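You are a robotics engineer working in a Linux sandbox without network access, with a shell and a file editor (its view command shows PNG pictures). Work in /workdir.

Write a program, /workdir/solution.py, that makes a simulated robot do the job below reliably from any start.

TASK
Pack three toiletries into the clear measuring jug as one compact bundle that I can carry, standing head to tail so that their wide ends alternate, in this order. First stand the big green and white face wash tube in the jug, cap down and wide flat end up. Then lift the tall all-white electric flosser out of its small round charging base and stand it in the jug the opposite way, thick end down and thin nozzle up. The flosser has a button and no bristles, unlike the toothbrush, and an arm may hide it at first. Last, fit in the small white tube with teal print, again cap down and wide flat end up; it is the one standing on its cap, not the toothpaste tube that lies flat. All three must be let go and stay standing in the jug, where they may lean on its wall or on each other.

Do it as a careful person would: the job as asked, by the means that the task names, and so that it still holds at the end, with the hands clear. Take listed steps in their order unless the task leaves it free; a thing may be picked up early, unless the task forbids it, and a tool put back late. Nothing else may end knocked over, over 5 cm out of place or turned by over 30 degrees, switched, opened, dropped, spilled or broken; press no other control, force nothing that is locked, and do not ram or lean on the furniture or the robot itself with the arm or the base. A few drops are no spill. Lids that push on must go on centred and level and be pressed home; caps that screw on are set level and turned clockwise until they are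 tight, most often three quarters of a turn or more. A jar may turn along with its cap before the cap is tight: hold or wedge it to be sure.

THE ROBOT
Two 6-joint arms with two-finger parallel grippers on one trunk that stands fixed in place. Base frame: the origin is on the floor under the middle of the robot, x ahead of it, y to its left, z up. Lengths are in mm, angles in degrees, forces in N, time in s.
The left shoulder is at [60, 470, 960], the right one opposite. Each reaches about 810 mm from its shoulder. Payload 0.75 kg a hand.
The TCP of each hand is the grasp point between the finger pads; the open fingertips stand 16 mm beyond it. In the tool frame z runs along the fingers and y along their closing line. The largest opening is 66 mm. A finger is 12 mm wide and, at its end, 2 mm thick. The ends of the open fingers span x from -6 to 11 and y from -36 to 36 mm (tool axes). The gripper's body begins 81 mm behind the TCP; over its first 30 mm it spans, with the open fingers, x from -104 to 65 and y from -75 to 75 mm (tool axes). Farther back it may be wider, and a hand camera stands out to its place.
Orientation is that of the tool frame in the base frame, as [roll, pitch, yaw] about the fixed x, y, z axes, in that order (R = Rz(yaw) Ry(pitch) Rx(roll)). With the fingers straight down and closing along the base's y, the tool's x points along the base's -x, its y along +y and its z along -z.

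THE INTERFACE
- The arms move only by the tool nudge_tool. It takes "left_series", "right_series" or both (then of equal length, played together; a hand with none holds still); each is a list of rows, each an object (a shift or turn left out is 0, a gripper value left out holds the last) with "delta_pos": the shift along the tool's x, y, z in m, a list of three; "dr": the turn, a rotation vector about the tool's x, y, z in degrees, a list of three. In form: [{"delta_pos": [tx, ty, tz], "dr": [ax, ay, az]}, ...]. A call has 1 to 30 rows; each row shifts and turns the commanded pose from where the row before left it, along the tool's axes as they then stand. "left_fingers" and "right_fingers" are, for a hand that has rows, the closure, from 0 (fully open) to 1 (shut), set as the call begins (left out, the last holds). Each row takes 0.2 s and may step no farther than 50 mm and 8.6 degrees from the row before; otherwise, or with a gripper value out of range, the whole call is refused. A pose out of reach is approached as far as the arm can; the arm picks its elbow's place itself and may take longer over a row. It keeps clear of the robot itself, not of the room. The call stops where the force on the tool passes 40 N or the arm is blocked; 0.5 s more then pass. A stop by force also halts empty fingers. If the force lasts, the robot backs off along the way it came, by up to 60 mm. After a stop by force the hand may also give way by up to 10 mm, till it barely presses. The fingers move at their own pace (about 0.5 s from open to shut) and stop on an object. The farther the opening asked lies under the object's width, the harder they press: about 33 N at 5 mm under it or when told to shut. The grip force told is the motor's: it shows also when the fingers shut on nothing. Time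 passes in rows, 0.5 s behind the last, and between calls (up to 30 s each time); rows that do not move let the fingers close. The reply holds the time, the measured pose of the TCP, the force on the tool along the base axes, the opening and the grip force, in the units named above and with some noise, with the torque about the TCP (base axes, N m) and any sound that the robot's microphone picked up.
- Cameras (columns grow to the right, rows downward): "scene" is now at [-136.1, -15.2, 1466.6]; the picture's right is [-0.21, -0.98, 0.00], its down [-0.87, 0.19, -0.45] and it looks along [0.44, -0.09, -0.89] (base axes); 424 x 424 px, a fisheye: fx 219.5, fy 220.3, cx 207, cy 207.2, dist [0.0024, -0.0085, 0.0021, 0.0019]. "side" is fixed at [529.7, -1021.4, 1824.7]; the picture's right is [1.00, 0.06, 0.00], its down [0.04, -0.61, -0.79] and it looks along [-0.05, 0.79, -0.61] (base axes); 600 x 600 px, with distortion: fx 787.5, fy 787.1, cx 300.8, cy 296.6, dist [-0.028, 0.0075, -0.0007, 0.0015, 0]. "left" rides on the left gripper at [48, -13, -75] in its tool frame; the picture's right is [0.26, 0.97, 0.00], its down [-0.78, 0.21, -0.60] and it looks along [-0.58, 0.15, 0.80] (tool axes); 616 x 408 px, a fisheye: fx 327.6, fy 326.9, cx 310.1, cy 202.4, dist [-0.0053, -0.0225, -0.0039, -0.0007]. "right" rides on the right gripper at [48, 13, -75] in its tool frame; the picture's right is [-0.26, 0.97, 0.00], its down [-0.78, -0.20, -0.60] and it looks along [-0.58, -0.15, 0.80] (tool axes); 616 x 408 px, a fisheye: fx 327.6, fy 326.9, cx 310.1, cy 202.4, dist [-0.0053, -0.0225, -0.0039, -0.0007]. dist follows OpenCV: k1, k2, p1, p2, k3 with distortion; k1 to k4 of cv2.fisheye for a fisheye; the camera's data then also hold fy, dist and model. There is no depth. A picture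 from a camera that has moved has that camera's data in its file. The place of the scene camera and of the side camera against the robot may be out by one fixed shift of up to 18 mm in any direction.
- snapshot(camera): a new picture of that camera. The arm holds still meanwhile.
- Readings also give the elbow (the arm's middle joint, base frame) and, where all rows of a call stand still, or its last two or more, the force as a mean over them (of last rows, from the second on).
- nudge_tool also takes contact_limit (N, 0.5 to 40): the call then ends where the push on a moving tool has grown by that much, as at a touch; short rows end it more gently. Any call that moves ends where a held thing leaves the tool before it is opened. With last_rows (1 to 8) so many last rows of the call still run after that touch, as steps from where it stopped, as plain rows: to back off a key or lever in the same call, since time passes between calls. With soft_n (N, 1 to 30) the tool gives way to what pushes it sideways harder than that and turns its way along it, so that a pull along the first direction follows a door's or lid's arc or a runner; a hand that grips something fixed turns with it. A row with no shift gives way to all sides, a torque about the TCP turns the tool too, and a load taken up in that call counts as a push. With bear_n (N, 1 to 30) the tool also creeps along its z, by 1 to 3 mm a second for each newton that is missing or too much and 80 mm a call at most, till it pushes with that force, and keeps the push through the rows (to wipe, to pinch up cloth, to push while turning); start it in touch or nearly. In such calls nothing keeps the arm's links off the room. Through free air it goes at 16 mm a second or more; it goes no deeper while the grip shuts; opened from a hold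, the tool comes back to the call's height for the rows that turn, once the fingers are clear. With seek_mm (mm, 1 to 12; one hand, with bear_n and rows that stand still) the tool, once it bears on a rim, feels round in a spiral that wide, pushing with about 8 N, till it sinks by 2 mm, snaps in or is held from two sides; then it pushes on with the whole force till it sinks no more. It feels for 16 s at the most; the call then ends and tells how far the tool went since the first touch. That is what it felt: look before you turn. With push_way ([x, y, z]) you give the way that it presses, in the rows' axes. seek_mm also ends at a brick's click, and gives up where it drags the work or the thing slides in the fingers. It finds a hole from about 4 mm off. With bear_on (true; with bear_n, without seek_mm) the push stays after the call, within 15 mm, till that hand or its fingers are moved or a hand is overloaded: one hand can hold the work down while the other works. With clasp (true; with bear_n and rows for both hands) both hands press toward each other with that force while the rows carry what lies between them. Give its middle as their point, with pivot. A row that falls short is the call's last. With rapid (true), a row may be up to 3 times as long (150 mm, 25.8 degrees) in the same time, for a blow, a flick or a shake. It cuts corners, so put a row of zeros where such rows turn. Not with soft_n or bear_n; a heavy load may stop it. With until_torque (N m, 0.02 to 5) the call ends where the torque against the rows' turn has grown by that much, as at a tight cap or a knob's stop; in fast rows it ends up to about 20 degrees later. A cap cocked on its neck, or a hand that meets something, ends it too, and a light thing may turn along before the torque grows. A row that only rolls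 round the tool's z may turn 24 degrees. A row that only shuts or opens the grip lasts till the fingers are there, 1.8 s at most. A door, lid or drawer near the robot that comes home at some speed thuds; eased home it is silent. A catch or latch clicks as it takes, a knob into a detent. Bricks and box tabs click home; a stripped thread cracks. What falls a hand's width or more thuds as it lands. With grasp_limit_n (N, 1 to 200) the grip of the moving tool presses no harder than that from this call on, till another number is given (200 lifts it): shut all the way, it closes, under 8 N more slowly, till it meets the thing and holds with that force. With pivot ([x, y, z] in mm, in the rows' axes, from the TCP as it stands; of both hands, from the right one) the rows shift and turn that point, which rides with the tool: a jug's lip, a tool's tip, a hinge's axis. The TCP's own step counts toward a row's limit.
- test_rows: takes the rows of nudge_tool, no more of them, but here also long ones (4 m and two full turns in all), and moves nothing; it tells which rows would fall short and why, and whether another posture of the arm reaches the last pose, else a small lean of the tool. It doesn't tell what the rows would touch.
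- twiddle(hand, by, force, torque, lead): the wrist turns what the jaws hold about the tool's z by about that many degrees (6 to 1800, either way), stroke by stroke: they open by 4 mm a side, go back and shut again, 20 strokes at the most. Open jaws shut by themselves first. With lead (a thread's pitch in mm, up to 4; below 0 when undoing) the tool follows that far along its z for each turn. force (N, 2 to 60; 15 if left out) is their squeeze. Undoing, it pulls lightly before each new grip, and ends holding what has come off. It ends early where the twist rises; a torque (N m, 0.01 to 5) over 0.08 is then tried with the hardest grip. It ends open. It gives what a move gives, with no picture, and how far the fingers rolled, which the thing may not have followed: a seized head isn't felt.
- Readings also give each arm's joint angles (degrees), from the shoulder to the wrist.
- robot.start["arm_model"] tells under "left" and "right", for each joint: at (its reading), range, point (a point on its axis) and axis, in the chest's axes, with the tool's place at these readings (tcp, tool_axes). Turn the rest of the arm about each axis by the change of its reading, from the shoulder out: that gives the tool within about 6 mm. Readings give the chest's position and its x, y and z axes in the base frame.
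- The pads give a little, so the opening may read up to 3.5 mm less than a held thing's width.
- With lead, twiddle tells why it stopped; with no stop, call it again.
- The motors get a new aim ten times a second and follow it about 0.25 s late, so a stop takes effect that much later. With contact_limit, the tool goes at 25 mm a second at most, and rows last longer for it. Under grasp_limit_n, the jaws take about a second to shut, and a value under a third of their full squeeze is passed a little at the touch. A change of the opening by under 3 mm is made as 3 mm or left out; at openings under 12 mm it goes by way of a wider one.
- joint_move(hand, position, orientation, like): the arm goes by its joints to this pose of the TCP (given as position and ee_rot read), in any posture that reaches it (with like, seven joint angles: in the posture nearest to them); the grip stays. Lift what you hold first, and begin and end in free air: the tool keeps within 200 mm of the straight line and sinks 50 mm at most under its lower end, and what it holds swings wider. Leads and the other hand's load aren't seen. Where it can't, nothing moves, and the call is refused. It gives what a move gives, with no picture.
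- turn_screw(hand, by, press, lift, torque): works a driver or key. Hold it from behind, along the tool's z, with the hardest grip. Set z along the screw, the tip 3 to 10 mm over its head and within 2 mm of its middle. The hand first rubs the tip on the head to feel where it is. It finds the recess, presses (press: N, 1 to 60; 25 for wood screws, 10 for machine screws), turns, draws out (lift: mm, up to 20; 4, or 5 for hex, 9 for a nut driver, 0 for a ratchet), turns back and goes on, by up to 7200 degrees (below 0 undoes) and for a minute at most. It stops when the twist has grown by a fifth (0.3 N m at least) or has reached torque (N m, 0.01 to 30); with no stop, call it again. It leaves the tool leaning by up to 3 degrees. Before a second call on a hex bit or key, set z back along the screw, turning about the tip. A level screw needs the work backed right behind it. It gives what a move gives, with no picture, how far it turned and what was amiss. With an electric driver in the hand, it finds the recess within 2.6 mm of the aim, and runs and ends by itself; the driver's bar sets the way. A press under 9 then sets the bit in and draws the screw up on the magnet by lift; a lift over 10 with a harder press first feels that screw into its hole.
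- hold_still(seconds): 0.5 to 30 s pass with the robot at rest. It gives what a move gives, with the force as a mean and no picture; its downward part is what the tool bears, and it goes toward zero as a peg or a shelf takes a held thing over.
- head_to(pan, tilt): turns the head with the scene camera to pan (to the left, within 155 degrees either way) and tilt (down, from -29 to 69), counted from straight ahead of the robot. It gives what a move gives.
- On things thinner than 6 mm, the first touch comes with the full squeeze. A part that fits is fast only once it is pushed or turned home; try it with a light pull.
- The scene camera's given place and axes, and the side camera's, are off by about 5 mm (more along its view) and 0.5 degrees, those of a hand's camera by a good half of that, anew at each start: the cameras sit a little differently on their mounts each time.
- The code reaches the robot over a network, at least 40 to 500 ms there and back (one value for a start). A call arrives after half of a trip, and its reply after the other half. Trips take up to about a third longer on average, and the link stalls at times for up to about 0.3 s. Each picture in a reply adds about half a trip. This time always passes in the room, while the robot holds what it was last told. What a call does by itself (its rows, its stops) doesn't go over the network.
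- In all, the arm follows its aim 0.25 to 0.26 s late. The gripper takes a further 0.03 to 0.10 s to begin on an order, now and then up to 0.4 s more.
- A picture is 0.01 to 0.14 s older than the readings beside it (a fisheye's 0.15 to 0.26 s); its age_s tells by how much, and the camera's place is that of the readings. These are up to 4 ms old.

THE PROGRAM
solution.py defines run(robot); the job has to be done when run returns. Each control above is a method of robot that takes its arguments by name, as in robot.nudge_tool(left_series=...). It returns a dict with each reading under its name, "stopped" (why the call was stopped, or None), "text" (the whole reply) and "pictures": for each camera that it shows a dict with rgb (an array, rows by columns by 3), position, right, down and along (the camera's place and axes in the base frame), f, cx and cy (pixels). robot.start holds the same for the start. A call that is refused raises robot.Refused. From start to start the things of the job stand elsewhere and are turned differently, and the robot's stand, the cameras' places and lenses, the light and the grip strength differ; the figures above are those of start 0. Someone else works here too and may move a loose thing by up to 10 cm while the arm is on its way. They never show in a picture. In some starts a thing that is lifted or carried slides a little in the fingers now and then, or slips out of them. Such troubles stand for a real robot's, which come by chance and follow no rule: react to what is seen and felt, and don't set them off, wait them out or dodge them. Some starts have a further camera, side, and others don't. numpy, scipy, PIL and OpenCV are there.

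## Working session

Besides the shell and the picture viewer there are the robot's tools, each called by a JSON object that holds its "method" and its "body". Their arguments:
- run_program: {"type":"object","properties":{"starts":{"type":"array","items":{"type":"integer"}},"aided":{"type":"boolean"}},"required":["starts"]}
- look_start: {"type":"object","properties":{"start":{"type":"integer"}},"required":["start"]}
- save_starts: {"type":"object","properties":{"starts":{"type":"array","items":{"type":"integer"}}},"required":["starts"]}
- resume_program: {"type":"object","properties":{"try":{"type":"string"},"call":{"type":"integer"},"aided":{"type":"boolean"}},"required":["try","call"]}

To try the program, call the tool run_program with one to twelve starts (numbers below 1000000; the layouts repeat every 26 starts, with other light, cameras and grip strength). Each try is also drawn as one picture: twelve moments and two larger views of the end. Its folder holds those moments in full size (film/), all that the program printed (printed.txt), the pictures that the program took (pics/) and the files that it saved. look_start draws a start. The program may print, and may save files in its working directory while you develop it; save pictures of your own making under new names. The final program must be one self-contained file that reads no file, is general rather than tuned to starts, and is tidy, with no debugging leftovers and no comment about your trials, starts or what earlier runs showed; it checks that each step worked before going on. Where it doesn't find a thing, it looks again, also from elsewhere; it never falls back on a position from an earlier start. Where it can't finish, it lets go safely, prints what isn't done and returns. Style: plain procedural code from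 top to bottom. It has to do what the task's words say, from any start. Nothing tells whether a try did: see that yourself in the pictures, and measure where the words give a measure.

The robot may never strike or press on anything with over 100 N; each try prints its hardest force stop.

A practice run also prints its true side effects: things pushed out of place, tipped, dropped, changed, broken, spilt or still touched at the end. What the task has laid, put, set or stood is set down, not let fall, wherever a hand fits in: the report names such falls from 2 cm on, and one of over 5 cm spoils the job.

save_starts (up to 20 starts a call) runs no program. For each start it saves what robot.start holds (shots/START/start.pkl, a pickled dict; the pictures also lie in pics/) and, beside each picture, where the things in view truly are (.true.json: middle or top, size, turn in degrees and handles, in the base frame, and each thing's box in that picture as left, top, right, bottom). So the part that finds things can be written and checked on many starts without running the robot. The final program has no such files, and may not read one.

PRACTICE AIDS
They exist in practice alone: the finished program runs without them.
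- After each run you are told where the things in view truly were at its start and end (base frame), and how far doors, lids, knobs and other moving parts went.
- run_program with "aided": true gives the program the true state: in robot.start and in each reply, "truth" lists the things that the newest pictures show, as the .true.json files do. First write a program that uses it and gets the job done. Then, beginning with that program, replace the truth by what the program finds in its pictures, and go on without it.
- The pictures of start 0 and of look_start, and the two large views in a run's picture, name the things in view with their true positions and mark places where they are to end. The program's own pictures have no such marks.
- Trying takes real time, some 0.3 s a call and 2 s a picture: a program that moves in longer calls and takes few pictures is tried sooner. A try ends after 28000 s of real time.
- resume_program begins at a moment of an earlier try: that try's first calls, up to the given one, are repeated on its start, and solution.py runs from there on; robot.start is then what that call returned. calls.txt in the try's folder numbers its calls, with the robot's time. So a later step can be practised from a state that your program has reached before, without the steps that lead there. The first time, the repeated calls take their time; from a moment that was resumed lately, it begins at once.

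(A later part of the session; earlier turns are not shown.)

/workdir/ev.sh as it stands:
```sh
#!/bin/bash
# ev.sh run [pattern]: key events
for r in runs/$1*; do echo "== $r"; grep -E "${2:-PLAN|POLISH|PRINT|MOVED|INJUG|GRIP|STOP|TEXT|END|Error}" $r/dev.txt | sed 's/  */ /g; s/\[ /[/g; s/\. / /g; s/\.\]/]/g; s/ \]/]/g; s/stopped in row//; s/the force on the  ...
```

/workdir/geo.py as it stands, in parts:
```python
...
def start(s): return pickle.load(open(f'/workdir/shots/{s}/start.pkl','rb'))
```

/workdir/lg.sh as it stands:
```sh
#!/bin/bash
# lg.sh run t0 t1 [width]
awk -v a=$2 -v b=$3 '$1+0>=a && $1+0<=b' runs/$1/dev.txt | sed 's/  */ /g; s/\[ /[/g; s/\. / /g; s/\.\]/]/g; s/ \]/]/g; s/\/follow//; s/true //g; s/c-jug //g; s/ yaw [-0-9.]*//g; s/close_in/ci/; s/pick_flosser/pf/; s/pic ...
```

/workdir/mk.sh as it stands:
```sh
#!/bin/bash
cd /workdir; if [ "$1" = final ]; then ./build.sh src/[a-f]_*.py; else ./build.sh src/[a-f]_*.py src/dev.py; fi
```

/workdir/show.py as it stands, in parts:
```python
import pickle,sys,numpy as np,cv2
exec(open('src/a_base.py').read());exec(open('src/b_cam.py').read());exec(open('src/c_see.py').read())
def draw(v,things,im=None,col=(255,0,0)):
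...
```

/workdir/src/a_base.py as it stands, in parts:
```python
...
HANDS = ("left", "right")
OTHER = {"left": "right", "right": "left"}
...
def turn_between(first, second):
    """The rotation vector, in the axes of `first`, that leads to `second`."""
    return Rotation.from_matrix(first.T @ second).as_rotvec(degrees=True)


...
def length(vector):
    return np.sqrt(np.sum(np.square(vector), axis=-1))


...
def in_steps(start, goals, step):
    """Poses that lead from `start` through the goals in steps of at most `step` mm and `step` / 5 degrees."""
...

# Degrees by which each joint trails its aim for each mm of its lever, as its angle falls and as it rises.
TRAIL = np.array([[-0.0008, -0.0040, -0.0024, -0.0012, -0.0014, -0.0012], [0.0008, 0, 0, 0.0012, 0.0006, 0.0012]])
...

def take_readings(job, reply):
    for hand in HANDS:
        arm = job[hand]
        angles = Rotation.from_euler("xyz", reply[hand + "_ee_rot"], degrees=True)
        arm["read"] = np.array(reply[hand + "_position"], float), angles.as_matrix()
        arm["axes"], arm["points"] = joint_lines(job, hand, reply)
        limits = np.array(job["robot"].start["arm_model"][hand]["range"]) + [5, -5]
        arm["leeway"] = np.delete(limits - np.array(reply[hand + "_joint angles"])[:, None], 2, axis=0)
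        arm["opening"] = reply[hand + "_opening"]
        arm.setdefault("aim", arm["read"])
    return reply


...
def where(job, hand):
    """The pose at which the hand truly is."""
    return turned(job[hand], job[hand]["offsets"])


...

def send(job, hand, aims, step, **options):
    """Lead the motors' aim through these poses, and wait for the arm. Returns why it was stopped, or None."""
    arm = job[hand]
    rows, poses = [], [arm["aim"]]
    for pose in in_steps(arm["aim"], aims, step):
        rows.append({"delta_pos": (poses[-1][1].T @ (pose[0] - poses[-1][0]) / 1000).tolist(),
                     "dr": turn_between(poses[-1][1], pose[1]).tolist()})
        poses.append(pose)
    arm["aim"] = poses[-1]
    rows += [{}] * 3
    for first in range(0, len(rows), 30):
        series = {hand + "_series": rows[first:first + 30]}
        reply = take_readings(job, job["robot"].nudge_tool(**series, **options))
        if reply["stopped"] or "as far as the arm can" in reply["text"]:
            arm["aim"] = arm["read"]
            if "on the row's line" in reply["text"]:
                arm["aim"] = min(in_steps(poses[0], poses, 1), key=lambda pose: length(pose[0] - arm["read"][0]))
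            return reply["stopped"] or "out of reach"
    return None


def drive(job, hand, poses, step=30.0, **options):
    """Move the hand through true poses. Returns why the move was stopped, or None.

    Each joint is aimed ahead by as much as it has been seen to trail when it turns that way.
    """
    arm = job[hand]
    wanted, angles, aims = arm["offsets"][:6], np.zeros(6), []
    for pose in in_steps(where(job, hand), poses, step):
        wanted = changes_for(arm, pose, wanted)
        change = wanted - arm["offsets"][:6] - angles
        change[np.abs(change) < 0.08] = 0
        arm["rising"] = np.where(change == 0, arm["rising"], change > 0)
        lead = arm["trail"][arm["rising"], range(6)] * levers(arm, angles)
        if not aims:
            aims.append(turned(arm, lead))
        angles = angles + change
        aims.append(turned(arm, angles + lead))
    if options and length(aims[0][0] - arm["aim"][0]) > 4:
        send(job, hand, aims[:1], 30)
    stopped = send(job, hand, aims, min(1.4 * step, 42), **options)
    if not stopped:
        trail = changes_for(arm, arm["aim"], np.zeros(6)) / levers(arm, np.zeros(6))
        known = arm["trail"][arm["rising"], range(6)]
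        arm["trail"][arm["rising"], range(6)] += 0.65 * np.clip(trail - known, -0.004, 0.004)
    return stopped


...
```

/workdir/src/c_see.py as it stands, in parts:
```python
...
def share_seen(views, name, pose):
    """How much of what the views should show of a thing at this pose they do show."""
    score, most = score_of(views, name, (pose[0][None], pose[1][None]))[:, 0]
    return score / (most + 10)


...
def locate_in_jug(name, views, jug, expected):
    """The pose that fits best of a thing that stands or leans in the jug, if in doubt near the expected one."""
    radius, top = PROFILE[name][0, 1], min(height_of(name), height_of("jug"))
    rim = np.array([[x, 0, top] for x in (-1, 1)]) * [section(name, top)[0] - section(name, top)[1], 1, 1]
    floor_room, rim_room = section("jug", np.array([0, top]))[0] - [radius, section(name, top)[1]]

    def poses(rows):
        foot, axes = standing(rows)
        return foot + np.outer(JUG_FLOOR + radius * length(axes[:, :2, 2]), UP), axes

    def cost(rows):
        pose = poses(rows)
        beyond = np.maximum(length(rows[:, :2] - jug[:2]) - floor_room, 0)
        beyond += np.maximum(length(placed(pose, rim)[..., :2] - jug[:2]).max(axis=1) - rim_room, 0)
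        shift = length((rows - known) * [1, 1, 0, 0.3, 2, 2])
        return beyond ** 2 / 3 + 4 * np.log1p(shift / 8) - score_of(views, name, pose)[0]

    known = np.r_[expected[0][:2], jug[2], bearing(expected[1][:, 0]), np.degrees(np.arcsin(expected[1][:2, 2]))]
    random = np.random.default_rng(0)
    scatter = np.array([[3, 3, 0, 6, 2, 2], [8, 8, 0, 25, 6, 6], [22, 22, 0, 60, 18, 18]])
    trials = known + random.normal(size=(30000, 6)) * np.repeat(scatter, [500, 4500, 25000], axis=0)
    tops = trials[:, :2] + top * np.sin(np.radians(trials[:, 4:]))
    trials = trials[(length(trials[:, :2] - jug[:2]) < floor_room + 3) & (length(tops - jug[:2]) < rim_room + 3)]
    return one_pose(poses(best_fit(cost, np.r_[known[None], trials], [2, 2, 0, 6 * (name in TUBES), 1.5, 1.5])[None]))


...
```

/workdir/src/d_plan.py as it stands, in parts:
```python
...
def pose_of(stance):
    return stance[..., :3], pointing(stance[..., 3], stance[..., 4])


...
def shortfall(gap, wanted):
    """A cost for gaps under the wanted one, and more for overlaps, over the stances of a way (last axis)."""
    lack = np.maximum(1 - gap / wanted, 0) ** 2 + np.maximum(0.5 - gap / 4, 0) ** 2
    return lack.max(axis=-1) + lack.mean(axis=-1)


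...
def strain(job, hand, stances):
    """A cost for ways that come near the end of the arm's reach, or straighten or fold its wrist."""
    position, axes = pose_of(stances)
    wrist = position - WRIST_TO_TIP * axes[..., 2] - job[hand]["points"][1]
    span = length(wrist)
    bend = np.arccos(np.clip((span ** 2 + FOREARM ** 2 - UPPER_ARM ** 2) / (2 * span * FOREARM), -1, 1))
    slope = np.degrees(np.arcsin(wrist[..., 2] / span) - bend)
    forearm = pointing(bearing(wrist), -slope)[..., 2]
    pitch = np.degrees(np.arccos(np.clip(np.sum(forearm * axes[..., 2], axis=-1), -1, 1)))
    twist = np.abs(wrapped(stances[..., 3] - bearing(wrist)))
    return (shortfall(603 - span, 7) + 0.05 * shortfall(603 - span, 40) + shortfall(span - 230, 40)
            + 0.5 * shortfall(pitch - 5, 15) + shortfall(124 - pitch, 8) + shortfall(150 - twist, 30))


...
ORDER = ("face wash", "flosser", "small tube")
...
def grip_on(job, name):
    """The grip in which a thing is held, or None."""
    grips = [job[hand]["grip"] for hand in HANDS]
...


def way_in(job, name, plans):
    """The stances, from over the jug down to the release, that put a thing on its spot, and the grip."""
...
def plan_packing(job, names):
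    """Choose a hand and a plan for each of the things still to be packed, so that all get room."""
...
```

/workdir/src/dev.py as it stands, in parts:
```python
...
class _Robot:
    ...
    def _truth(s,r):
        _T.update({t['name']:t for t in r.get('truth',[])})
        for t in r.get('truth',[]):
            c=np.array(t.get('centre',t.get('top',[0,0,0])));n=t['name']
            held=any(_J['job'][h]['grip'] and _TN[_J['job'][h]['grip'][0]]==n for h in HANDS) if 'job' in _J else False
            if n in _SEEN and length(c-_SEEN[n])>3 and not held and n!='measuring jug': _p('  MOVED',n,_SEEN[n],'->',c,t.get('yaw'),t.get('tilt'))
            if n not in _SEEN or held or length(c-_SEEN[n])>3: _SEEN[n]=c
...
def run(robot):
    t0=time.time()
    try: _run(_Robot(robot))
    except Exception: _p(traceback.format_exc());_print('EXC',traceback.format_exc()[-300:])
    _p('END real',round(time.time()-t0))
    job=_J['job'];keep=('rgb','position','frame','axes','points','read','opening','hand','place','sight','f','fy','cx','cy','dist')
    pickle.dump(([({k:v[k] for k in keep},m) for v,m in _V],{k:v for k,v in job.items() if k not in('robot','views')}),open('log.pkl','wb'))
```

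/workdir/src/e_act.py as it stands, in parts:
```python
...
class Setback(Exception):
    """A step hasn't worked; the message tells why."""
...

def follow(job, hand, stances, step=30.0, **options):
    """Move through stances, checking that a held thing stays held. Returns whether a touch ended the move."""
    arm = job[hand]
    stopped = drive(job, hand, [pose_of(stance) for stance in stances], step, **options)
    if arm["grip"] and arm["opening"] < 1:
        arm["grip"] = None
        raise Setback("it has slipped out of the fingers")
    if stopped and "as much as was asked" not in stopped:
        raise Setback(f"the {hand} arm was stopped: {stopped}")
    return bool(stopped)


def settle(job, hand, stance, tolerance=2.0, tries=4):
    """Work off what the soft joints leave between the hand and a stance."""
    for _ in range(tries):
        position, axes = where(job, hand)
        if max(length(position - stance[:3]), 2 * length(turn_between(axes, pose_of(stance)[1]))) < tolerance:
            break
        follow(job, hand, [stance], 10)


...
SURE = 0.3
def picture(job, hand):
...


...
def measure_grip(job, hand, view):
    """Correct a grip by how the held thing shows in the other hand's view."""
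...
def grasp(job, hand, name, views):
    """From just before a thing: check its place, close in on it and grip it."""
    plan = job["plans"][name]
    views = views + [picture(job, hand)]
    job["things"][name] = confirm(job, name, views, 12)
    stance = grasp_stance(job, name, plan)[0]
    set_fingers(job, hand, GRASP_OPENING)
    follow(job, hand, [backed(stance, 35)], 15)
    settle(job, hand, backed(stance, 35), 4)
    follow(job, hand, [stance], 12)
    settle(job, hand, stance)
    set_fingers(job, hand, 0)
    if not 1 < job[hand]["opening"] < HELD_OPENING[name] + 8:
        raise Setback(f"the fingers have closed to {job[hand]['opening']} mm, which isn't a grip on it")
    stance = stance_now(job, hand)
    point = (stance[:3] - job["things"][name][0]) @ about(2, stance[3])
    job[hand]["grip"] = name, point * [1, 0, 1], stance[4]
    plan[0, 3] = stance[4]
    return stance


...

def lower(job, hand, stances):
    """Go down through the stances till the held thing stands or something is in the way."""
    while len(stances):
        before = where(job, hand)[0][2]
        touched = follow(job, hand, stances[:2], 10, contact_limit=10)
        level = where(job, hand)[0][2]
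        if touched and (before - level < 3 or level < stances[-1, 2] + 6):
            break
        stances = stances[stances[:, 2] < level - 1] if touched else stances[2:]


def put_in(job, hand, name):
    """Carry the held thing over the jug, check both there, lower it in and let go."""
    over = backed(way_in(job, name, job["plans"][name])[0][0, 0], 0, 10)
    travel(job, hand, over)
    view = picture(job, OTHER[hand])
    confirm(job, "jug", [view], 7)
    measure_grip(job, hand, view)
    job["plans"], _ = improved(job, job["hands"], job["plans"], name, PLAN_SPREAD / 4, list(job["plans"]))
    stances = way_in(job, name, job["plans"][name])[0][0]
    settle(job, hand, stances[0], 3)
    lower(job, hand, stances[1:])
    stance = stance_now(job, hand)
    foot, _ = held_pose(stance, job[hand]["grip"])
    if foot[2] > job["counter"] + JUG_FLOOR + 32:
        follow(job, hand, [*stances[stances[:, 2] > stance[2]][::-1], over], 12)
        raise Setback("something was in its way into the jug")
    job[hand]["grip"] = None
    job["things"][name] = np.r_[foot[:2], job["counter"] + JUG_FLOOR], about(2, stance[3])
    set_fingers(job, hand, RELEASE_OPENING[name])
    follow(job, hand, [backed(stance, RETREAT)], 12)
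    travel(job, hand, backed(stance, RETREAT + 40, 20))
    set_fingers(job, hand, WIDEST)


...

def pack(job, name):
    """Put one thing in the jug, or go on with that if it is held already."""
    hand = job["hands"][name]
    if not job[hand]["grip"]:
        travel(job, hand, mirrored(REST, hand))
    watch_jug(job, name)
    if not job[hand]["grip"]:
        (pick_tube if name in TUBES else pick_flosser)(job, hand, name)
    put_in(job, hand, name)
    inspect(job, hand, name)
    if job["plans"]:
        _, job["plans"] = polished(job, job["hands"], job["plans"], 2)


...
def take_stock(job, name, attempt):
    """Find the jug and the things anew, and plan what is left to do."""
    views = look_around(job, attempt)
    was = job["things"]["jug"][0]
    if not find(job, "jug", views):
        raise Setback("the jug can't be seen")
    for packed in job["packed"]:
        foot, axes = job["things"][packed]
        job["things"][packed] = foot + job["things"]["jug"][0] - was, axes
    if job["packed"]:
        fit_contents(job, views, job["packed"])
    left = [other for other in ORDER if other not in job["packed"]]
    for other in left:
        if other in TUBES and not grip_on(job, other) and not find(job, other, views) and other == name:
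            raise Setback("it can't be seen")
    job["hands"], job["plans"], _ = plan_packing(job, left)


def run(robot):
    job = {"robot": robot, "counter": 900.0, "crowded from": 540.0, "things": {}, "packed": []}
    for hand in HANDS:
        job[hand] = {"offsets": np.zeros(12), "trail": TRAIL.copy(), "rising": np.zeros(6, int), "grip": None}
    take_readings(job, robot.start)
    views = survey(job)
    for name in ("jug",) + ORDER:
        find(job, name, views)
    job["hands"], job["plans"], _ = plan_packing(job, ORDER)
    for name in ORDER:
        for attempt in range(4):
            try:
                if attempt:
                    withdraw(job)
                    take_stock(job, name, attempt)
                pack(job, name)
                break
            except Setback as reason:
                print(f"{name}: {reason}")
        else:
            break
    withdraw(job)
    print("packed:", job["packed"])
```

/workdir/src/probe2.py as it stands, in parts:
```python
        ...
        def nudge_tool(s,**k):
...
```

```bash
cd /workdir && ./lg.sh 015_start3 60 160 190; ./ev.sh 015_start3 "TEXT|PRINT|CONFIRM"
```

```text
 80.0 travel l [280 451 1181 -0 65] e [-0 1 1] [1 -0 0] F [7 -2 11] op 66.0 q [103 -3 89 5] 
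 85.4 MOVED wrapped bandage [652 -69 958] -> [633 -69 944] None None
 85.4 MOVED wrapped bandage [633 -69 944] -> [639 -71 949] None None
 85.4 MOVED wrapped bandage [639 -71 949] -> [645 -69 954] None None
 85.4 MOVED wrapped bandage [645 -69 954] -> [649 -71 957] None None
 85.4 MOVED wrapped bandage [649 -71 957] -> [652 -69 958] None None
 85.4 watch_jug/look/travel r [300 -135 1148 52 58] e [3 2 -2] [0 -0 0] F [-5 -10 -7] op 66.0 q [90 -5 68 3] 
 85.4 MOVED wrapped bandage [652 -69 958] -> [633 -69 944] None None
 85.4 MOVED wrapped bandage [633 -69 944] -> [639 -71 949] None None
 85.4 MOVED wrapped bandage [639 -71 949] -> [645 -69 954] None None
 85.4 MOVED wrapped bandage [645 -69 954] -> [649 -71 957] None None
 85.4 MOVED wrapped bandage [649 -71 957] -> [652 -69 958] None None
 85.4 watch_jug/look PHOTO 14 r
 85.4 CONFIRM jug [-1.3 -0.7 0] 0.48 err [-0.3 2] 2
 91.0 MOVED wrapped bandage [652 -69 958] -> [633 -69 944] None None
 91.0 MOVED wrapped bandage [633 -69 944] -> [639 -71 949] None None
 91.0 MOVED wrapped bandage [639 -71 949] -> [645 -69 954] None None
 91.0 MOVED wrapped bandage [645 -69 954] -> [649 -71 957] None None
 91.0 pt/look/travel l [320 221 1079 -38 62] e [-2 -2 -0] [-0 -0 0] F [-7 8 -4] op 66.0 q [109 -5 60 8] 
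 91.0 MOVED wrapped bandage [649 -71 957] -> [633 -69 944] None None
 91.0 MOVED wrapped bandage [633 -69 944] -> [639 -71 949] None None
 91.0 MOVED wrapped bandage [639 -71 949] -> [645 -69 954] None None
 91.0 MOVED wrapped bandage [645 -69 954] -> [649 -71 957] None None
 91.0 pt/look PHOTO 15 l
 91.0 CONFIRM face wash [-1 0.5 0] 0.70 err [-1.3 2.5] 0
 96.8 MOVED wrapped bandage [649 -71 957] -> [633 -69 944] None None
 96.8 pt/travel l [353 178 1085 -3 62] e [-2 0 1] [-0 -0 0] F [-7 15 -8] op 66.0 q [92 -23 73 54] 
 96.8 pt/grasp PHOTO 16 l
 96.8 CONFIRM face wash [0.8 -0.5 0] 0.32 err [-0.6 2] 1
 98.6 pt/grasp l fingers 44 -> 43.9 0.1
 100.6 pt/grasp l [369 177 1057 -3 62] e [-0 -0 -1] [-0 -0 0] F [-2 3 1] op 43.9 q [95 -23 68 54] 
 102.7 pt/grasp l [386 175 1027 -3 63] e [0 -1 0] [-0 0 -0] F [-1 0 7] op 43.9 q [97 -23 62 54] 
 103.9 pt/grasp l fingers 0 -> 12.6 20.9
 105.9 pt l [387 173 1063 -3 63] e [1 -1 -4] [-0 0 0] F [0 2 -10] op 12.6 q [90 -22 70 51] mine [-52.1 148.8] 936 0 | face [-50 151] foot 935 tilt 1
 112.5 MOVED wrapped bandage [633 -69 944] -> [645 -69 954] None None
 112.5 MOVED wrapped bandage [645 -69 954] -> [633 -69 944] None None
 112.5 MOVED wrapped bandage [633 -69 944] -> [639 -71 949] None None
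 112.5 MOVED wrapped bandage [639 -71 949] -> [652 -69 958] None None
 112.5 MOVED wrapped bandage [652 -69 958] -> [649 -71 957] None None
 112.5 pi/travel l [433 64 1195 -45 52] e [0 -1 -5] [-0 0 0] F [-18 18 -19] op 12.6 q [45 -2 77 1] mine [1.7 33] 1070 11 | face [4 32] foot 1064 tilt 11
 112.5 MOVED wrapped bandage [649 -71 957] -> [645 -69 954] None None
 112.5 MOVED wrapped bandage [645 -69 954] -> [633 -69 944] None None
 112.5 MOVED wrapped bandage [633 -69 944] -> [639 -71 949] None None
 112.5 MOVED wrapped bandage [639 -71 949] -> [652 -69 958] None None
 112.5 MOVED wrapped bandage [652 -69 958] -> [649 -71 957] None None
 112.5 pi PHOTO 17 r
 112.5 CONFIRM jug [0.7 -0.5 0] 0.49 err [1.6 2.2] 2
 112.5 GRIP face wash [1.1 -0 125.1 62.6] -> [0.3 0 124.8 63] 0.58
 115.2 MOVED wrapped bandage [649 -71 957] -> [645 -69 954] None None
 115.2 MOVED wrapped bandage [645 -69 954] -> [633 -69 944] None None
 115.2 MOVED wrapped bandage [633 -69 944] -> [639 -71 949] None None
 115.2 MOVED wrapped bandage [639 -71 949] -> [652 -69 958] None None
 115.2 MOVED wrapped bandage [652 -69 958] -> [649 -71 957] None None
 115.2 pi/settle l [431 67 1184 -46 54] e [-1 -0 -5] [-0 1 -0] F [18 -22 14] op 12.6 q [46 -1 78 0] mine [-1.6 36] 1059 9 | face [-1 36] foot 1054 tilt 8
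 116.8 MOVED wrapped bandage [649 -71 957] -> [645 -69 954] None None
 116.8 MOVED wrapped bandage [645 -69 954] -> [633 -69 944] None None
 116.8 MOVED wrapped bandage [633 -69 944] -> [639 -71 949] None None
 116.8 MOVED wrapped bandage [639 -71 949] -> [652 -69 958] None None
 116.8 MOVED wrapped bandage [652 -69 958] -> [649 -71 957] None None
 116.8 pi/settle l [431 67 1192 -47 53] e [-0 0 3] [0 -0 -0] F [0 -3 -6] op 12.6 q [46 -1 78 -0] mine [-0.6 36] 1067 10 | face [0 36] foot 1062 tilt 9
 118.4 MOVED wrapped bandage [649 -71 957] -> [645 -69 954] None None
 118.4 MOVED wrapped bandage [645 -69 954] -> [633 -69 944] None None
 118.4 MOVED wrapped bandage [633 -69 944] -> [639 -71 949] None None
 118.4 MOVED wrapped bandage [639 -71 949] -> [652 -69 958] None None
 118.4 MOVED wrapped bandage [652 -69 958] -> [649 -71 957] None None
 119.8 MOVED wrapped bandage [649 -71 957] -> [633 -69 944] None None
 119.8 MOVED wrapped bandage [633 -69 944] -> [645 -69 954] None None
 119.8 MOVED wrapped bandage [645 -69 954] -> [639 -71 949] None None
 119.8 MOVED wrapped bandage [639 -71 949] -> [652 -69 958] None None
 119.8 MOVED wrapped bandage [652 -69 958] -> [649 -71 957] None None
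 119.8 STOP  3 (left hand): CONTACT
 119.8 pi/lower l [433 66 1178 -47 54] e [-6 8 28] [0 -1 0] F [-12 14 -15] op 12.6 q [47 -0 77 -1] mine [0.5 35.2] 1052 9 | face [1 35] foot 1048 tilt 8
 121.2 MOVED wrapped bandage [649 -71 957] -> [633 -69 944] None None
 121.2 MOVED wrapped bandage [633 -69 944] -> [645 -69 954] None None
 121.2 MOVED wrapped bandage [645 -69 954] -> [639 -71 949] None None
 121.2 MOVED wrapped bandage [639 -71 949] -> [652 -69 958] None None
 121.2 MOVED wrapped bandage [652 -69 958] -> [649 -71 957] None None
 123.8 MOVED wrapped bandage [649 -71 957] -> [633 -69 944] None None
 123.8 MOVED wrapped bandage [633 -69 944] -> [645 -69 954] None None
 123.8 MOVED wrapped bandage [645 -69 954] -> [639 -71 949] None None
 123.8 MOVED wrapped bandage [639 -71 949] -> [652 -69 958] None None
 123.8 MOVED wrapped bandage [652 -69 958] -> [649 -71 957] None None
 123.8 pi/lower l [437 58 1153 -46 55] e [-1 1 3] [-0 -1 -0] F [3 -2 8] op 12.6 q [51 -1 73 0] mine [4.3 28.1] 1028 8 | face [5 28] foot 1024 tilt 7
 125.4 MOVED wrapped bandage [649 -71 957] -> [633 -69 944] None None
 125.4 MOVED wrapped bandage [633 -69 944] -> [645 -69 954] None None
 125.4 MOVED wrapped bandage [645 -69 954] -> [639 -71 949] None None
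 125.4 MOVED wrapped bandage [639 -71 949] -> [649 -71 957] None None
 125.4 MOVED wrapped bandage [649 -71 957] -> [652 -69 958] None None
 125.4 STOP  3 (left hand): CONTACT
 125.4 pi/lower l [437 58 1147 -47 56] e [-8 10 36] [0 -2 0] F [-14 16 -14] op 12.6 q [51 -1 74 0] mine [3.9 28.4] 1021 7 | face [4 28] foot 1018 tilt 6
 126.8 MOVED wrapped bandage [652 -69 958] -> [633 -69 944] None None
 126.8 MOVED wrapped bandage [633 -69 944] -> [639 -71 949] None None
 126.8 MOVED wrapped bandage [639 -71 949] -> [645 -69 954] None None
 126.8 MOVED wrapped bandage [645 -69 954] -> [649 -71 957] None None
 126.8 MOVED wrapped bandage [649 -71 957] -> [652 -69 958] None None
 129.8 MOVED wrapped bandage [652 -69 958] -> [633 -69 944] None None
 129.8 MOVED wrapped bandage [633 -69 944] -> [639 -71 949] None None
 129.8 MOVED wrapped bandage [639 -71 949] -> [645 -69 954] None None
 129.8 MOVED wrapped bandage [645 -69 954] -> [649 -71 957] None None
 129.8 MOVED wrapped bandage [649 -71 957] -> [652 -69 958] None None
 129.8 pi/lower l [444 48 1113 -47 59] e [-2 0 2] [0 1 -0] F [-3 4 1] op 12.6 q [52 -1 72 0] mine [8.5 20.2] 986 4 | face [9 20] foot 984 tilt 4
 130.9 MOVED wrapped bandage [652 -69 958] -> [633 -69 944] None None
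 130.9 MOVED wrapped bandage [633 -69 944] -> [639 -71 949] None None
 130.9 MOVED wrapped bandage [639 -71 949] -> [645 -69 954] None None
 130.9 MOVED wrapped bandage [645 -69 954] -> [649 -71 957] None None
 130.9 MOVED wrapped bandage [649 -71 957] -> [652 -69 958] None None
 130.9 STOP  2 (left hand): CONTACT
 130.9 pi/lower l [441 50 1112 -46 60] e [-12 12 41] [0 -0 -0] F [-16 17 -13] op 12.6 q [52 -1 74 0] mine [5.4 23.4] 986 3 | face [5 24] foot 984 tilt 2
 134.8 MOVED wrapped bandage [652 -69 958] -> [645 -69 954] None None
 134.8 MOVED wrapped bandage [645 -69 954] -> [652 -69 958] None None
 134.8 MOVED wrapped bandage [652 -69 958] -> [639 -71 949] None None
 134.8 MOVED wrapped bandage [639 -71 949] -> [633 -69 944] None None
 134.8 MOVED wrapped bandage [633 -69 944] -> [649 -71 957] None None
 134.8 pi l [429 67 1212 -45 52] e [-4 3 13] [-0 0 0] F [-8 13 -10] op 12.6 q [39 -2 82 1] mine [-1.2 35.4] 1088 11 | face [0 36] foot 1082 tilt 10
 134.8 PRINT face wash: something was in its way into the jug
 140.2 MOVED wrapped bandage [649 -71 957] -> [633 -69 944] None None
 140.2 MOVED wrapped bandage [633 -69 944] -> [639 -71 949] None None
 140.2 MOVED wrapped bandage [639 -71 949] -> [645 -69 954] None None
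 140.2 MOVED wrapped bandage [645 -69 954] -> [649 -71 957] None None
 140.2 MOVED wrapped bandage [649 -71 957] -> [652 -69 958] None None
 140.2 withdraw/travel l [276 456 1235 -0 65] e [-4 6 15] [1 -0 -0] F [8 -5 9] op 12.6 q [88 -1 99 3] mine [-163.8 431.5] 1108 2 | face [-161 433] foot 1106 tilt 3
 145.5 withdraw/travel r [277 -451 1178 1 65] e [-3 -1 -2] [-1 -0 -0] F [0 2 -8] op 66.0 q [104 -6 90 5] 
 150.8 tock/look_around/look/travel r [148 -146 1167 8 68] e [2 -2 0] [0 0 0] F [2 -11 -10] op 66.0 q [80 -25 102 73] 
 150.8 take_stock/look_around/look PHOTO 18 r
 156.4 MOVED wrapped bandage [652 -69 958] -> [633 -69 944] None None
 156.4 MOVED wrapped bandage [633 -69 944] -> [639 -71 949] None None
 156.4 MOVED wrapped bandage [639 -71 949] -> [645 -69 954] None None
 156.4 MOVED wrapped bandage [645 -69 954] -> [649 -71 957] None None
 156.4 tock/look_around/look/travel r [268 -175 1169 62 67] e [-4 1 2] [0 -1 -0] F [-6 -7 -10] op 66.0 q [85 -0 85 -9] 
 156.4 MOVED wrapped bandage [649 -71 957] -> [633 -69 944] None None
 156.4 MOVED wrapped bandage [633 -69 944] -> [639 -71 949] None None
 156.4 MOVED wrapped bandage [639 -71 949] -> [645 -69 954] None None
 156.4 MOVED wrapped bandage [645 -69 954] -> [649 -71 957] None None
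 156.4 take_stock/look_around/look PHOTO 19 r
== runs/015_start3
 85.4 CONFIRM jug [-1.3 -0.7 0] 0.48 err [-0.3 2] 2
 91.0 CONFIRM face wash [-1 0.5 0] 0.70 err [-1.3 2.5] 0
 96.8 CONFIRM face wash [0.8 -0.5 0] 0.32 err [-0.6 2] 1
 112.5 CONFIRM jug [0.7 -0.5 0] 0.49 err [1.6 2.2] 2
 134.8 PRINT face wash: something was in its way into the jug
 186.0 CONFIRM jug [-0.1 -0 0] 0.49 err [1.5 2.8] 2
 191.8 CONFIRM jug [0 -0.2 0] 0.47 err [1.6 2.7] 2
 235.3 TEXT nd out of reach, approached as far as the arm can: row 1 (row 1: the arm is stretched; short by 8.0 
 235.3 PRINT face wash: the left arm was stopped: out of reach
 316.6 CONFIRM jug [0.7 -0.3 0] 0.45 err [2 2.6] 14
 322.4 PRINT face wash: the face wash is no longer where it was
 403.9 CONFIRM jug [1.7 0.9 0] 0.42 err [2.6 3.7] -2
 409.6 PRINT face wash: the face wash is no longer where it was
 420.8 PRINT packed: []
```

```bash
cd /workdir && cat > ed.py <<'E'
class F:
    def __init__(s,p): s.p=p;s.s=open(p).read()
    def rep(s,a,b):
        assert s.s.count(a)==1,(s.s.count(a),a);s.s=s.s.replace(a,b);return s
    def cut(s,a,b,new):
        i=s.s.index(a);j=s.s.index(b,i) if b else len(s.s);s.s=s.s[:i]+new+s.s[j:];return s
    def __enter__(s): return s
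    def __exit__(s,t,*a):
        if not t: open(s.p,'w').write(s.s)
E
python3 - <<'E'
from ed import F
with F('src/a_base.py') as f:
    f.rep('''        limits = np.array(job["robot"].start["arm_model"][hand]["range"]) + [5, -5]
''','''        limits = np.array(job["robot"].start["arm_model"][hand]["range"]) + [5, -5]
        limits[3, 0] = LEAST_ELBOW_BEND
''')
    f.rep('''        arm.setdefault("aim", arm["read"])
''','')
    f.rep('''# Degrees by which each joint trails''','''LEAST_ELBOW_BEND = 21.0
# Degrees by which each joint trails''')
    f.cut('def send(','def drive(','''def reset_aim(job, hand):
    """Make the pose that is read the motors' aim."""
    arm, reply = job[hand], job["reply"]
    arm["aim"] = arm["read"]
    take_readings(job, job["robot"].joint_move(hand=hand, position=reply[hand + "_position"],
                                               orientation=reply[hand + "_ee_rot"], like=reply[hand + "_joint angles"]))


def send(job, hand, aims, step):
    """Lead the motors' aim through these poses, and wait for the arm. Returns why it was stopped, or None."""
    arm, rows = job[hand], []
    for pose in in_steps(arm["aim"], aims, step):
        rows.append({"delta_pos": (arm["aim"][1].T @ (pose[0] - arm["aim"][0]) / 1000).tolist(),
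                     "dr": turn_between(arm["aim"][1], pose[1]).tolist()})
        arm["aim"] = pose
    rows += [{}] * 3
    for first in range(0, len(rows), 30):
        reply = take_readings(job, job["robot"].nudge_tool(**{hand + "_series": rows[first:first + 30]}))
        if reply["stopped"]:
            arm["aim"] = arm["read"]
            return reply["stopped"]
        if "as far as the arm can" in reply["text"]:
            reset_aim(job, hand)
            return "out of reach"
    return None


''')
    f.rep('def drive(job, hand, poses, step=30.0, **options):','def drive(job, hand, poses, step):')
    f.rep('''    if options and length(aims[0][0] - arm["aim"][0]) > 4:
        send(job, hand, aims[:1], 30)
    stopped = send(job, hand, aims, min(1.4 * step, 42), **options)''','''    stopped = send(job, hand, aims, np.clip(1.4 * step, 14, 42))''')
    f.rep('''def take_readings(job, reply):
''','''def take_readings(job, reply):
    job["reply"] = reply
''')
with F('src/d_plan.py') as f:
    f.rep("shortfall(603 - span, 7) + 0.05 * shortfall(603 - span, 40)","shortfall(598 - span, 7) + 0.05 * shortfall(598 - span, 40)")
with F('src/e_act.py') as f:
    f.cut('def follow(','def settle(','''def follow(job, hand, stances, step=30.0):
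    """Move through stances, checking that nothing stops the arm and that a held thing stays held."""
    arm = job[hand]
    stopped = drive(job, hand, [pose_of(stance) for stance in stances], step)
    if arm["grip"] and arm["opening"] < 1:
        arm["grip"] = None
        raise Setback("it has slipped out of the fingers")
    if stopped:
        raise Setback(f"the {hand} arm was stopped: {stopped}")


''')
    f.cut('def lower(','def put_in(','''def lower(job, hand, name):
    """Go down into the jug in stages, watched by the other hand, till the thing stands or meets something."""
    for first, last in ((1, 3), (3, 6), (6, 8), (8, 9)):
        if first in (3, 8):
            measure_grip(job, hand, picture(job, OTHER[hand]))
        stances = way_in(job, name, job["plans"][name])[0][0, first:last]
        follow(job, hand, stances, 6)
        if where(job, hand)[0][2] > stances[-1, 2] + 9:
            return
    settle(job, hand, stances[-1], 2.5, 1)


''')
    f.rep('lower(job, hand, stances[1:])','lower(job, hand, name)')
    f.rep('''    job[hand]["grip"] = name, point * [1, 0, 1], stance[4]
''','''    job[hand]["grip"] = name, point * [1, 0, 1], stance[4]
    job["lifted"].add(name)
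''')
    f.rep('''"packed": []}''','''"lifted": set(), "packed": []}''')
    f.rep('''    take_readings(job, robot.start)
''','''    take_readings(job, robot.start)
    for hand in HANDS:
        reset_aim(job, hand)
''')
    f.rep('''    left = [other for other in ORDER''','''    if name in job["lifted"] and not grip_on(job, name):
        pose = locate_in_jug(name, views, job["things"]["jug"][0], job["things"][name])
        if share_seen(views, name, pose) > SURE:
            job["things"][name] = pose
            job["packed"].append(name)
    left = [other for other in ORDER''')
    f.rep('''    job["hands"], job["plans"], _ = plan_packing(job, left)''','''    if left:
        job["hands"], job["plans"], _ = plan_packing(job, left)''')
    f.rep('''                pack(job, name)
''','''                if name not in job["packed"]:
                    pack(job, name)
''')
with F('src/c_see.py') as f:
    f.rep('''    known = np.r_[expected[0][:2], jug[2],''','''    spot = expected[0] if length(expected[0][:2] - jug[:2]) < floor_room + 10 else jug
    known = np.r_[spot[:2], jug[2],''')
with F('src/dev.py') as f:
    f.rep("and n!='measuring jug'","and n not in('measuring jug','wrapped bandage')")
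    f.rep("for k,v in job.items() if k not in('robot','views')","for k,v in job.items() if k not in('robot','reply')")
E
./mk.sh
```

```text
(no output)
```

{"method": "run_program", "body": {"starts": [3,10], "aided": true}}

```text
start 3: the program ran to its end; ended at 499 s after 176 calls; force stops 0; side effects: none; picture: runs/016_start3/film.png
truly, at the start (base frame, mm): face wash tube middle [386.0, 174.0, 970.0], turned 178.0 degrees; jug top [437.0, 22.0, 904.0], turned -170.0 degrees; power flosser middle [778.0, 466.0, 1036.0], turned -78.0 degrees; muscle gel tube middle [312.0, -162.0, 956.0], turned -47.0 degrees; hairbrush middle [444.0, 322.0, 930.0], turned -7.0 degrees; white face cloth middle [479.0, 341.0, 907.0], its own corners [[336.0, 248.0, 905.0], [340.0, 252.0, 910.0], [639.0, 286.0, 908.0], [636.0, 289.0, 903.0]], 50% lying open; measuring jug middle [423.0, 19.0, 972.0], turned -170.0 degrees; box clasp middle [602.0, 98.0, 944.0], turned to -0.0 degrees (shut 0.0, open 80.0); mirror light knob middle [681.0, 342.0, 955.0], turned to 0.0 degrees (shut 0.0, open 90.0); lighted mirror head middle [727.0, 329.0, 1282.0], turned to 29.6 degrees (shut -10.0, open 32.0)
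truly, at the end (base frame, mm): face wash tube middle [417.0, 7.0, 974.0], turned 102.0 degrees; jug top [438.0, 21.0, 904.0], turned -170.0 degrees; power flosser middle [433.0, 51.0, 1023.0], turned -103.0 degrees; muscle gel tube middle [469.0, 23.0, 960.0], turned 59.0 degrees; hairbrush middle [444.0, 322.0, 930.0], turned -7.0 degrees; white face cloth middle [479.0, 341.0, 907.0], its own corners [[336.0, 248.0, 905.0], [340.0, 252.0, 910.0], [639.0, 286.0, 908.0], [636.0, 289.0, 903.0]], 50% lying open
truly, parts that move: box clasp turns from 0 (shut) to 80 (open) degrees: -0 at the start, -0 to -0 on the way, -0 at the end; mirror light knob turns from 0 (shut) to 90 (open) degrees: 0 at the start, 0 to 0 on the way, 0 at the end; lighted mirror head turns from -10 (shut) to 32 (open) degrees: 29.6 at the start, 29.6 to 29.6 on the way, 29.6 at the end; jewelry box lid turns from 0 (shut) to 92 (open) degrees: -0 at the start, -0 to -0 on the way, -0 at the end; flosser button slides from 0 (shut) to 2 (open) mm: -0 at the start, -0 to -0 on the way, -0 at the end; soap pump slides from 0 (shut) to 12 (open) mm: -0 at the start, -0 to -0 on the way, -0 at the end; main tap lever turns from 0 (shut) to 24 (open) degrees: -0 at the start, -0 to -0 on the way, -0 at the end; top vanity drawer slides from 0 (shut) to 380 (open) mm: 0 at the start, 0 to 0 on the way, 0 at the end
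small tube: it doesn't show in the jug
small tube: it can't be seen
small tube: it can't be seen
small tube: it can't be seen
packed: ['face wash', 'flosser']

start 10: the program ran to its end; ended at 452 s after 138 calls; force stops 0; side effects: none; picture: runs/016_start10/film.png
truly, at the start (base frame, mm): face wash tube middle [346.0, 0.0, 970.0], turned -46.0 degrees; jug top [441.0, -191.0, 904.0], turned -78.0 degrees; power flosser middle [728.0, 266.0, 1036.0], turned -78.0 degrees; muscle gel tube middle [346.0, -331.0, 956.0], turned -173.0 degrees; measuring jug middle [444.0, -205.0, 972.0], turned -78.0 degrees; box clasp middle [552.0, -102.0, 944.0], turned to -0.0 degrees (shut 0.0, open 80.0); bandage box middle [578.0, -270.0, 951.0], turned -90.0 degrees; wrapped bandage middle [583.0, -269.0, 944.0], its own corners [[541.0, -254.0, 902.0], [541.0, -284.0, 902.0], [612.0, -284.0, 996.0], [612.0, -254.0, 996.0]], 68% lying open; wrapped bandage middle [589.0, -271.0, 949.0], its own corners [[552.0, -256.0, 902.0], [552.0, -286.0, 902.0], [615.0, -286.0, 1004.0], [615.0, -256.0, 1004.0]], 60% lying open; wrapped bandage middle [595.0, -269.0, 954.0], its own corners [[564.0, -254.0, 902.0], [564.0, -284.0, 902.0], [617.0, -284.0, 1010.0], [617.0, -254.0, 1010.0]], 49% lying open; wrapped bandage middle [599.0, -271.0, 957.0], its own corners [[572.0, -256.0, 902.0], [572.0, -286.0, 902.0], [618.0, -286.0, 1014.0], [618.0, -256.0, 1014.0]], 45% lying open; wrapped bandage middle [602.0, -269.0, 958.0], its own corners [[579.0, -254.0, 902.0], [579.0, -284.0, 902.0], [619.0, -284.0, 1017.0], [619.0, -254.0, 1017.0]], 42% lying open; tub lid middle [657.0, -154.0, 1038.0], turned -72.0 degrees; body butter tub middle [657.0, -154.0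, 1012.0], turned -72.0 degrees; jewelry box lid middle [634.0, -101.0, 973.0], turned to -0.0 degrees (shut 0.0, open 92.0); corner tap lever middle [701.0, 488.0, 1010.0], turned to -0.0 degrees (shut 0.0, open 24.0)
truly, at the end (base frame, mm): face wash tube middle [464.0, -179.0, 974.0], turned 164.0 degrees; jug top [441.0, -191.0, 904.0], turned -78.0 degrees; power flosser middle [728.0, 266.0, 1036.0], turned -78.0 degrees; muscle gel tube middle [346.0, -331.0, 956.0], turned -173.0 degrees; measuring jug middle [444.0, -205.0, 972.0], turned -78.0 degrees; bandage box middle [578.0, -270.0, 951.0], turned -90.0 degrees; wrapped bandage middle [583.0, -269.0, 944.0], its own corners [[541.0, -254.0, 902.0], [541.0, -284.0, 902.0], [612.0, -284.0, 996.0], [612.0, -254.0, 996.0]], 68% lying open; wrapped bandage middle [589.0, -271.0, 949.0], its own corners [[552.0, -256.0, 902.0], [552.0, -286.0, 902.0], [615.0, -286.0, 1004.0], [615.0, -256.0, 1004.0]], 60% lying open; white face cloth middle [429.0, 141.0, 907.0], its own corners [[286.0, 48.0, 905.0], [290.0, 52.0, 910.0], [589.0, 86.0, 908.0], [586.0, 89.0, 903.0]], 50% lying open; hairbrush middle [394.0, 122.0, 930.0], turned -7.0 degrees
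truly, parts that move: box clasp turns from 0 (shut) to 80 (open) degrees: -0 at the start, -0 to -0 on the way, -0 at the end; jewelry box lid turns from 0 (shut) to 92 (open) degrees: -0 at the start, -0 to -0 on the way, -0 at the end; corner tap lever turns from 0 (shut) to 24 (open) degrees: -0 at the start, -0 to -0 on the way, -0 at the end; monday lid turns from 0 (shut) to 110 (open) degrees: -0 at the start, -0 to -0 on the way, -0 at the end; sunday lid turns from 0 (shut) to 110 (open) degrees: -0 at the start, -0 to -0 on the way, -0 at the end; tuesday lid turns from 0 (shut) to 110 (open) degrees: -0 at the start, -0 to -0 on the way, -0 at the end; top vanity drawer slides from 0 (shut) to 380 (open) mm: 0 at the start, 0 to 0 on the way, 0 at the end; mirror light knob turns from 0 (shut) to 90 (open) degrees: 0 at the start, 0 to 0 on the way, 0 at the end
flosser: the left arm was stopped: out of reach
flosser: the left arm was stopped: out of reach
flosser: the left arm was stopped: out of reach
flosser: the left arm was stopped: out of reach
packed: ['face wash']
```

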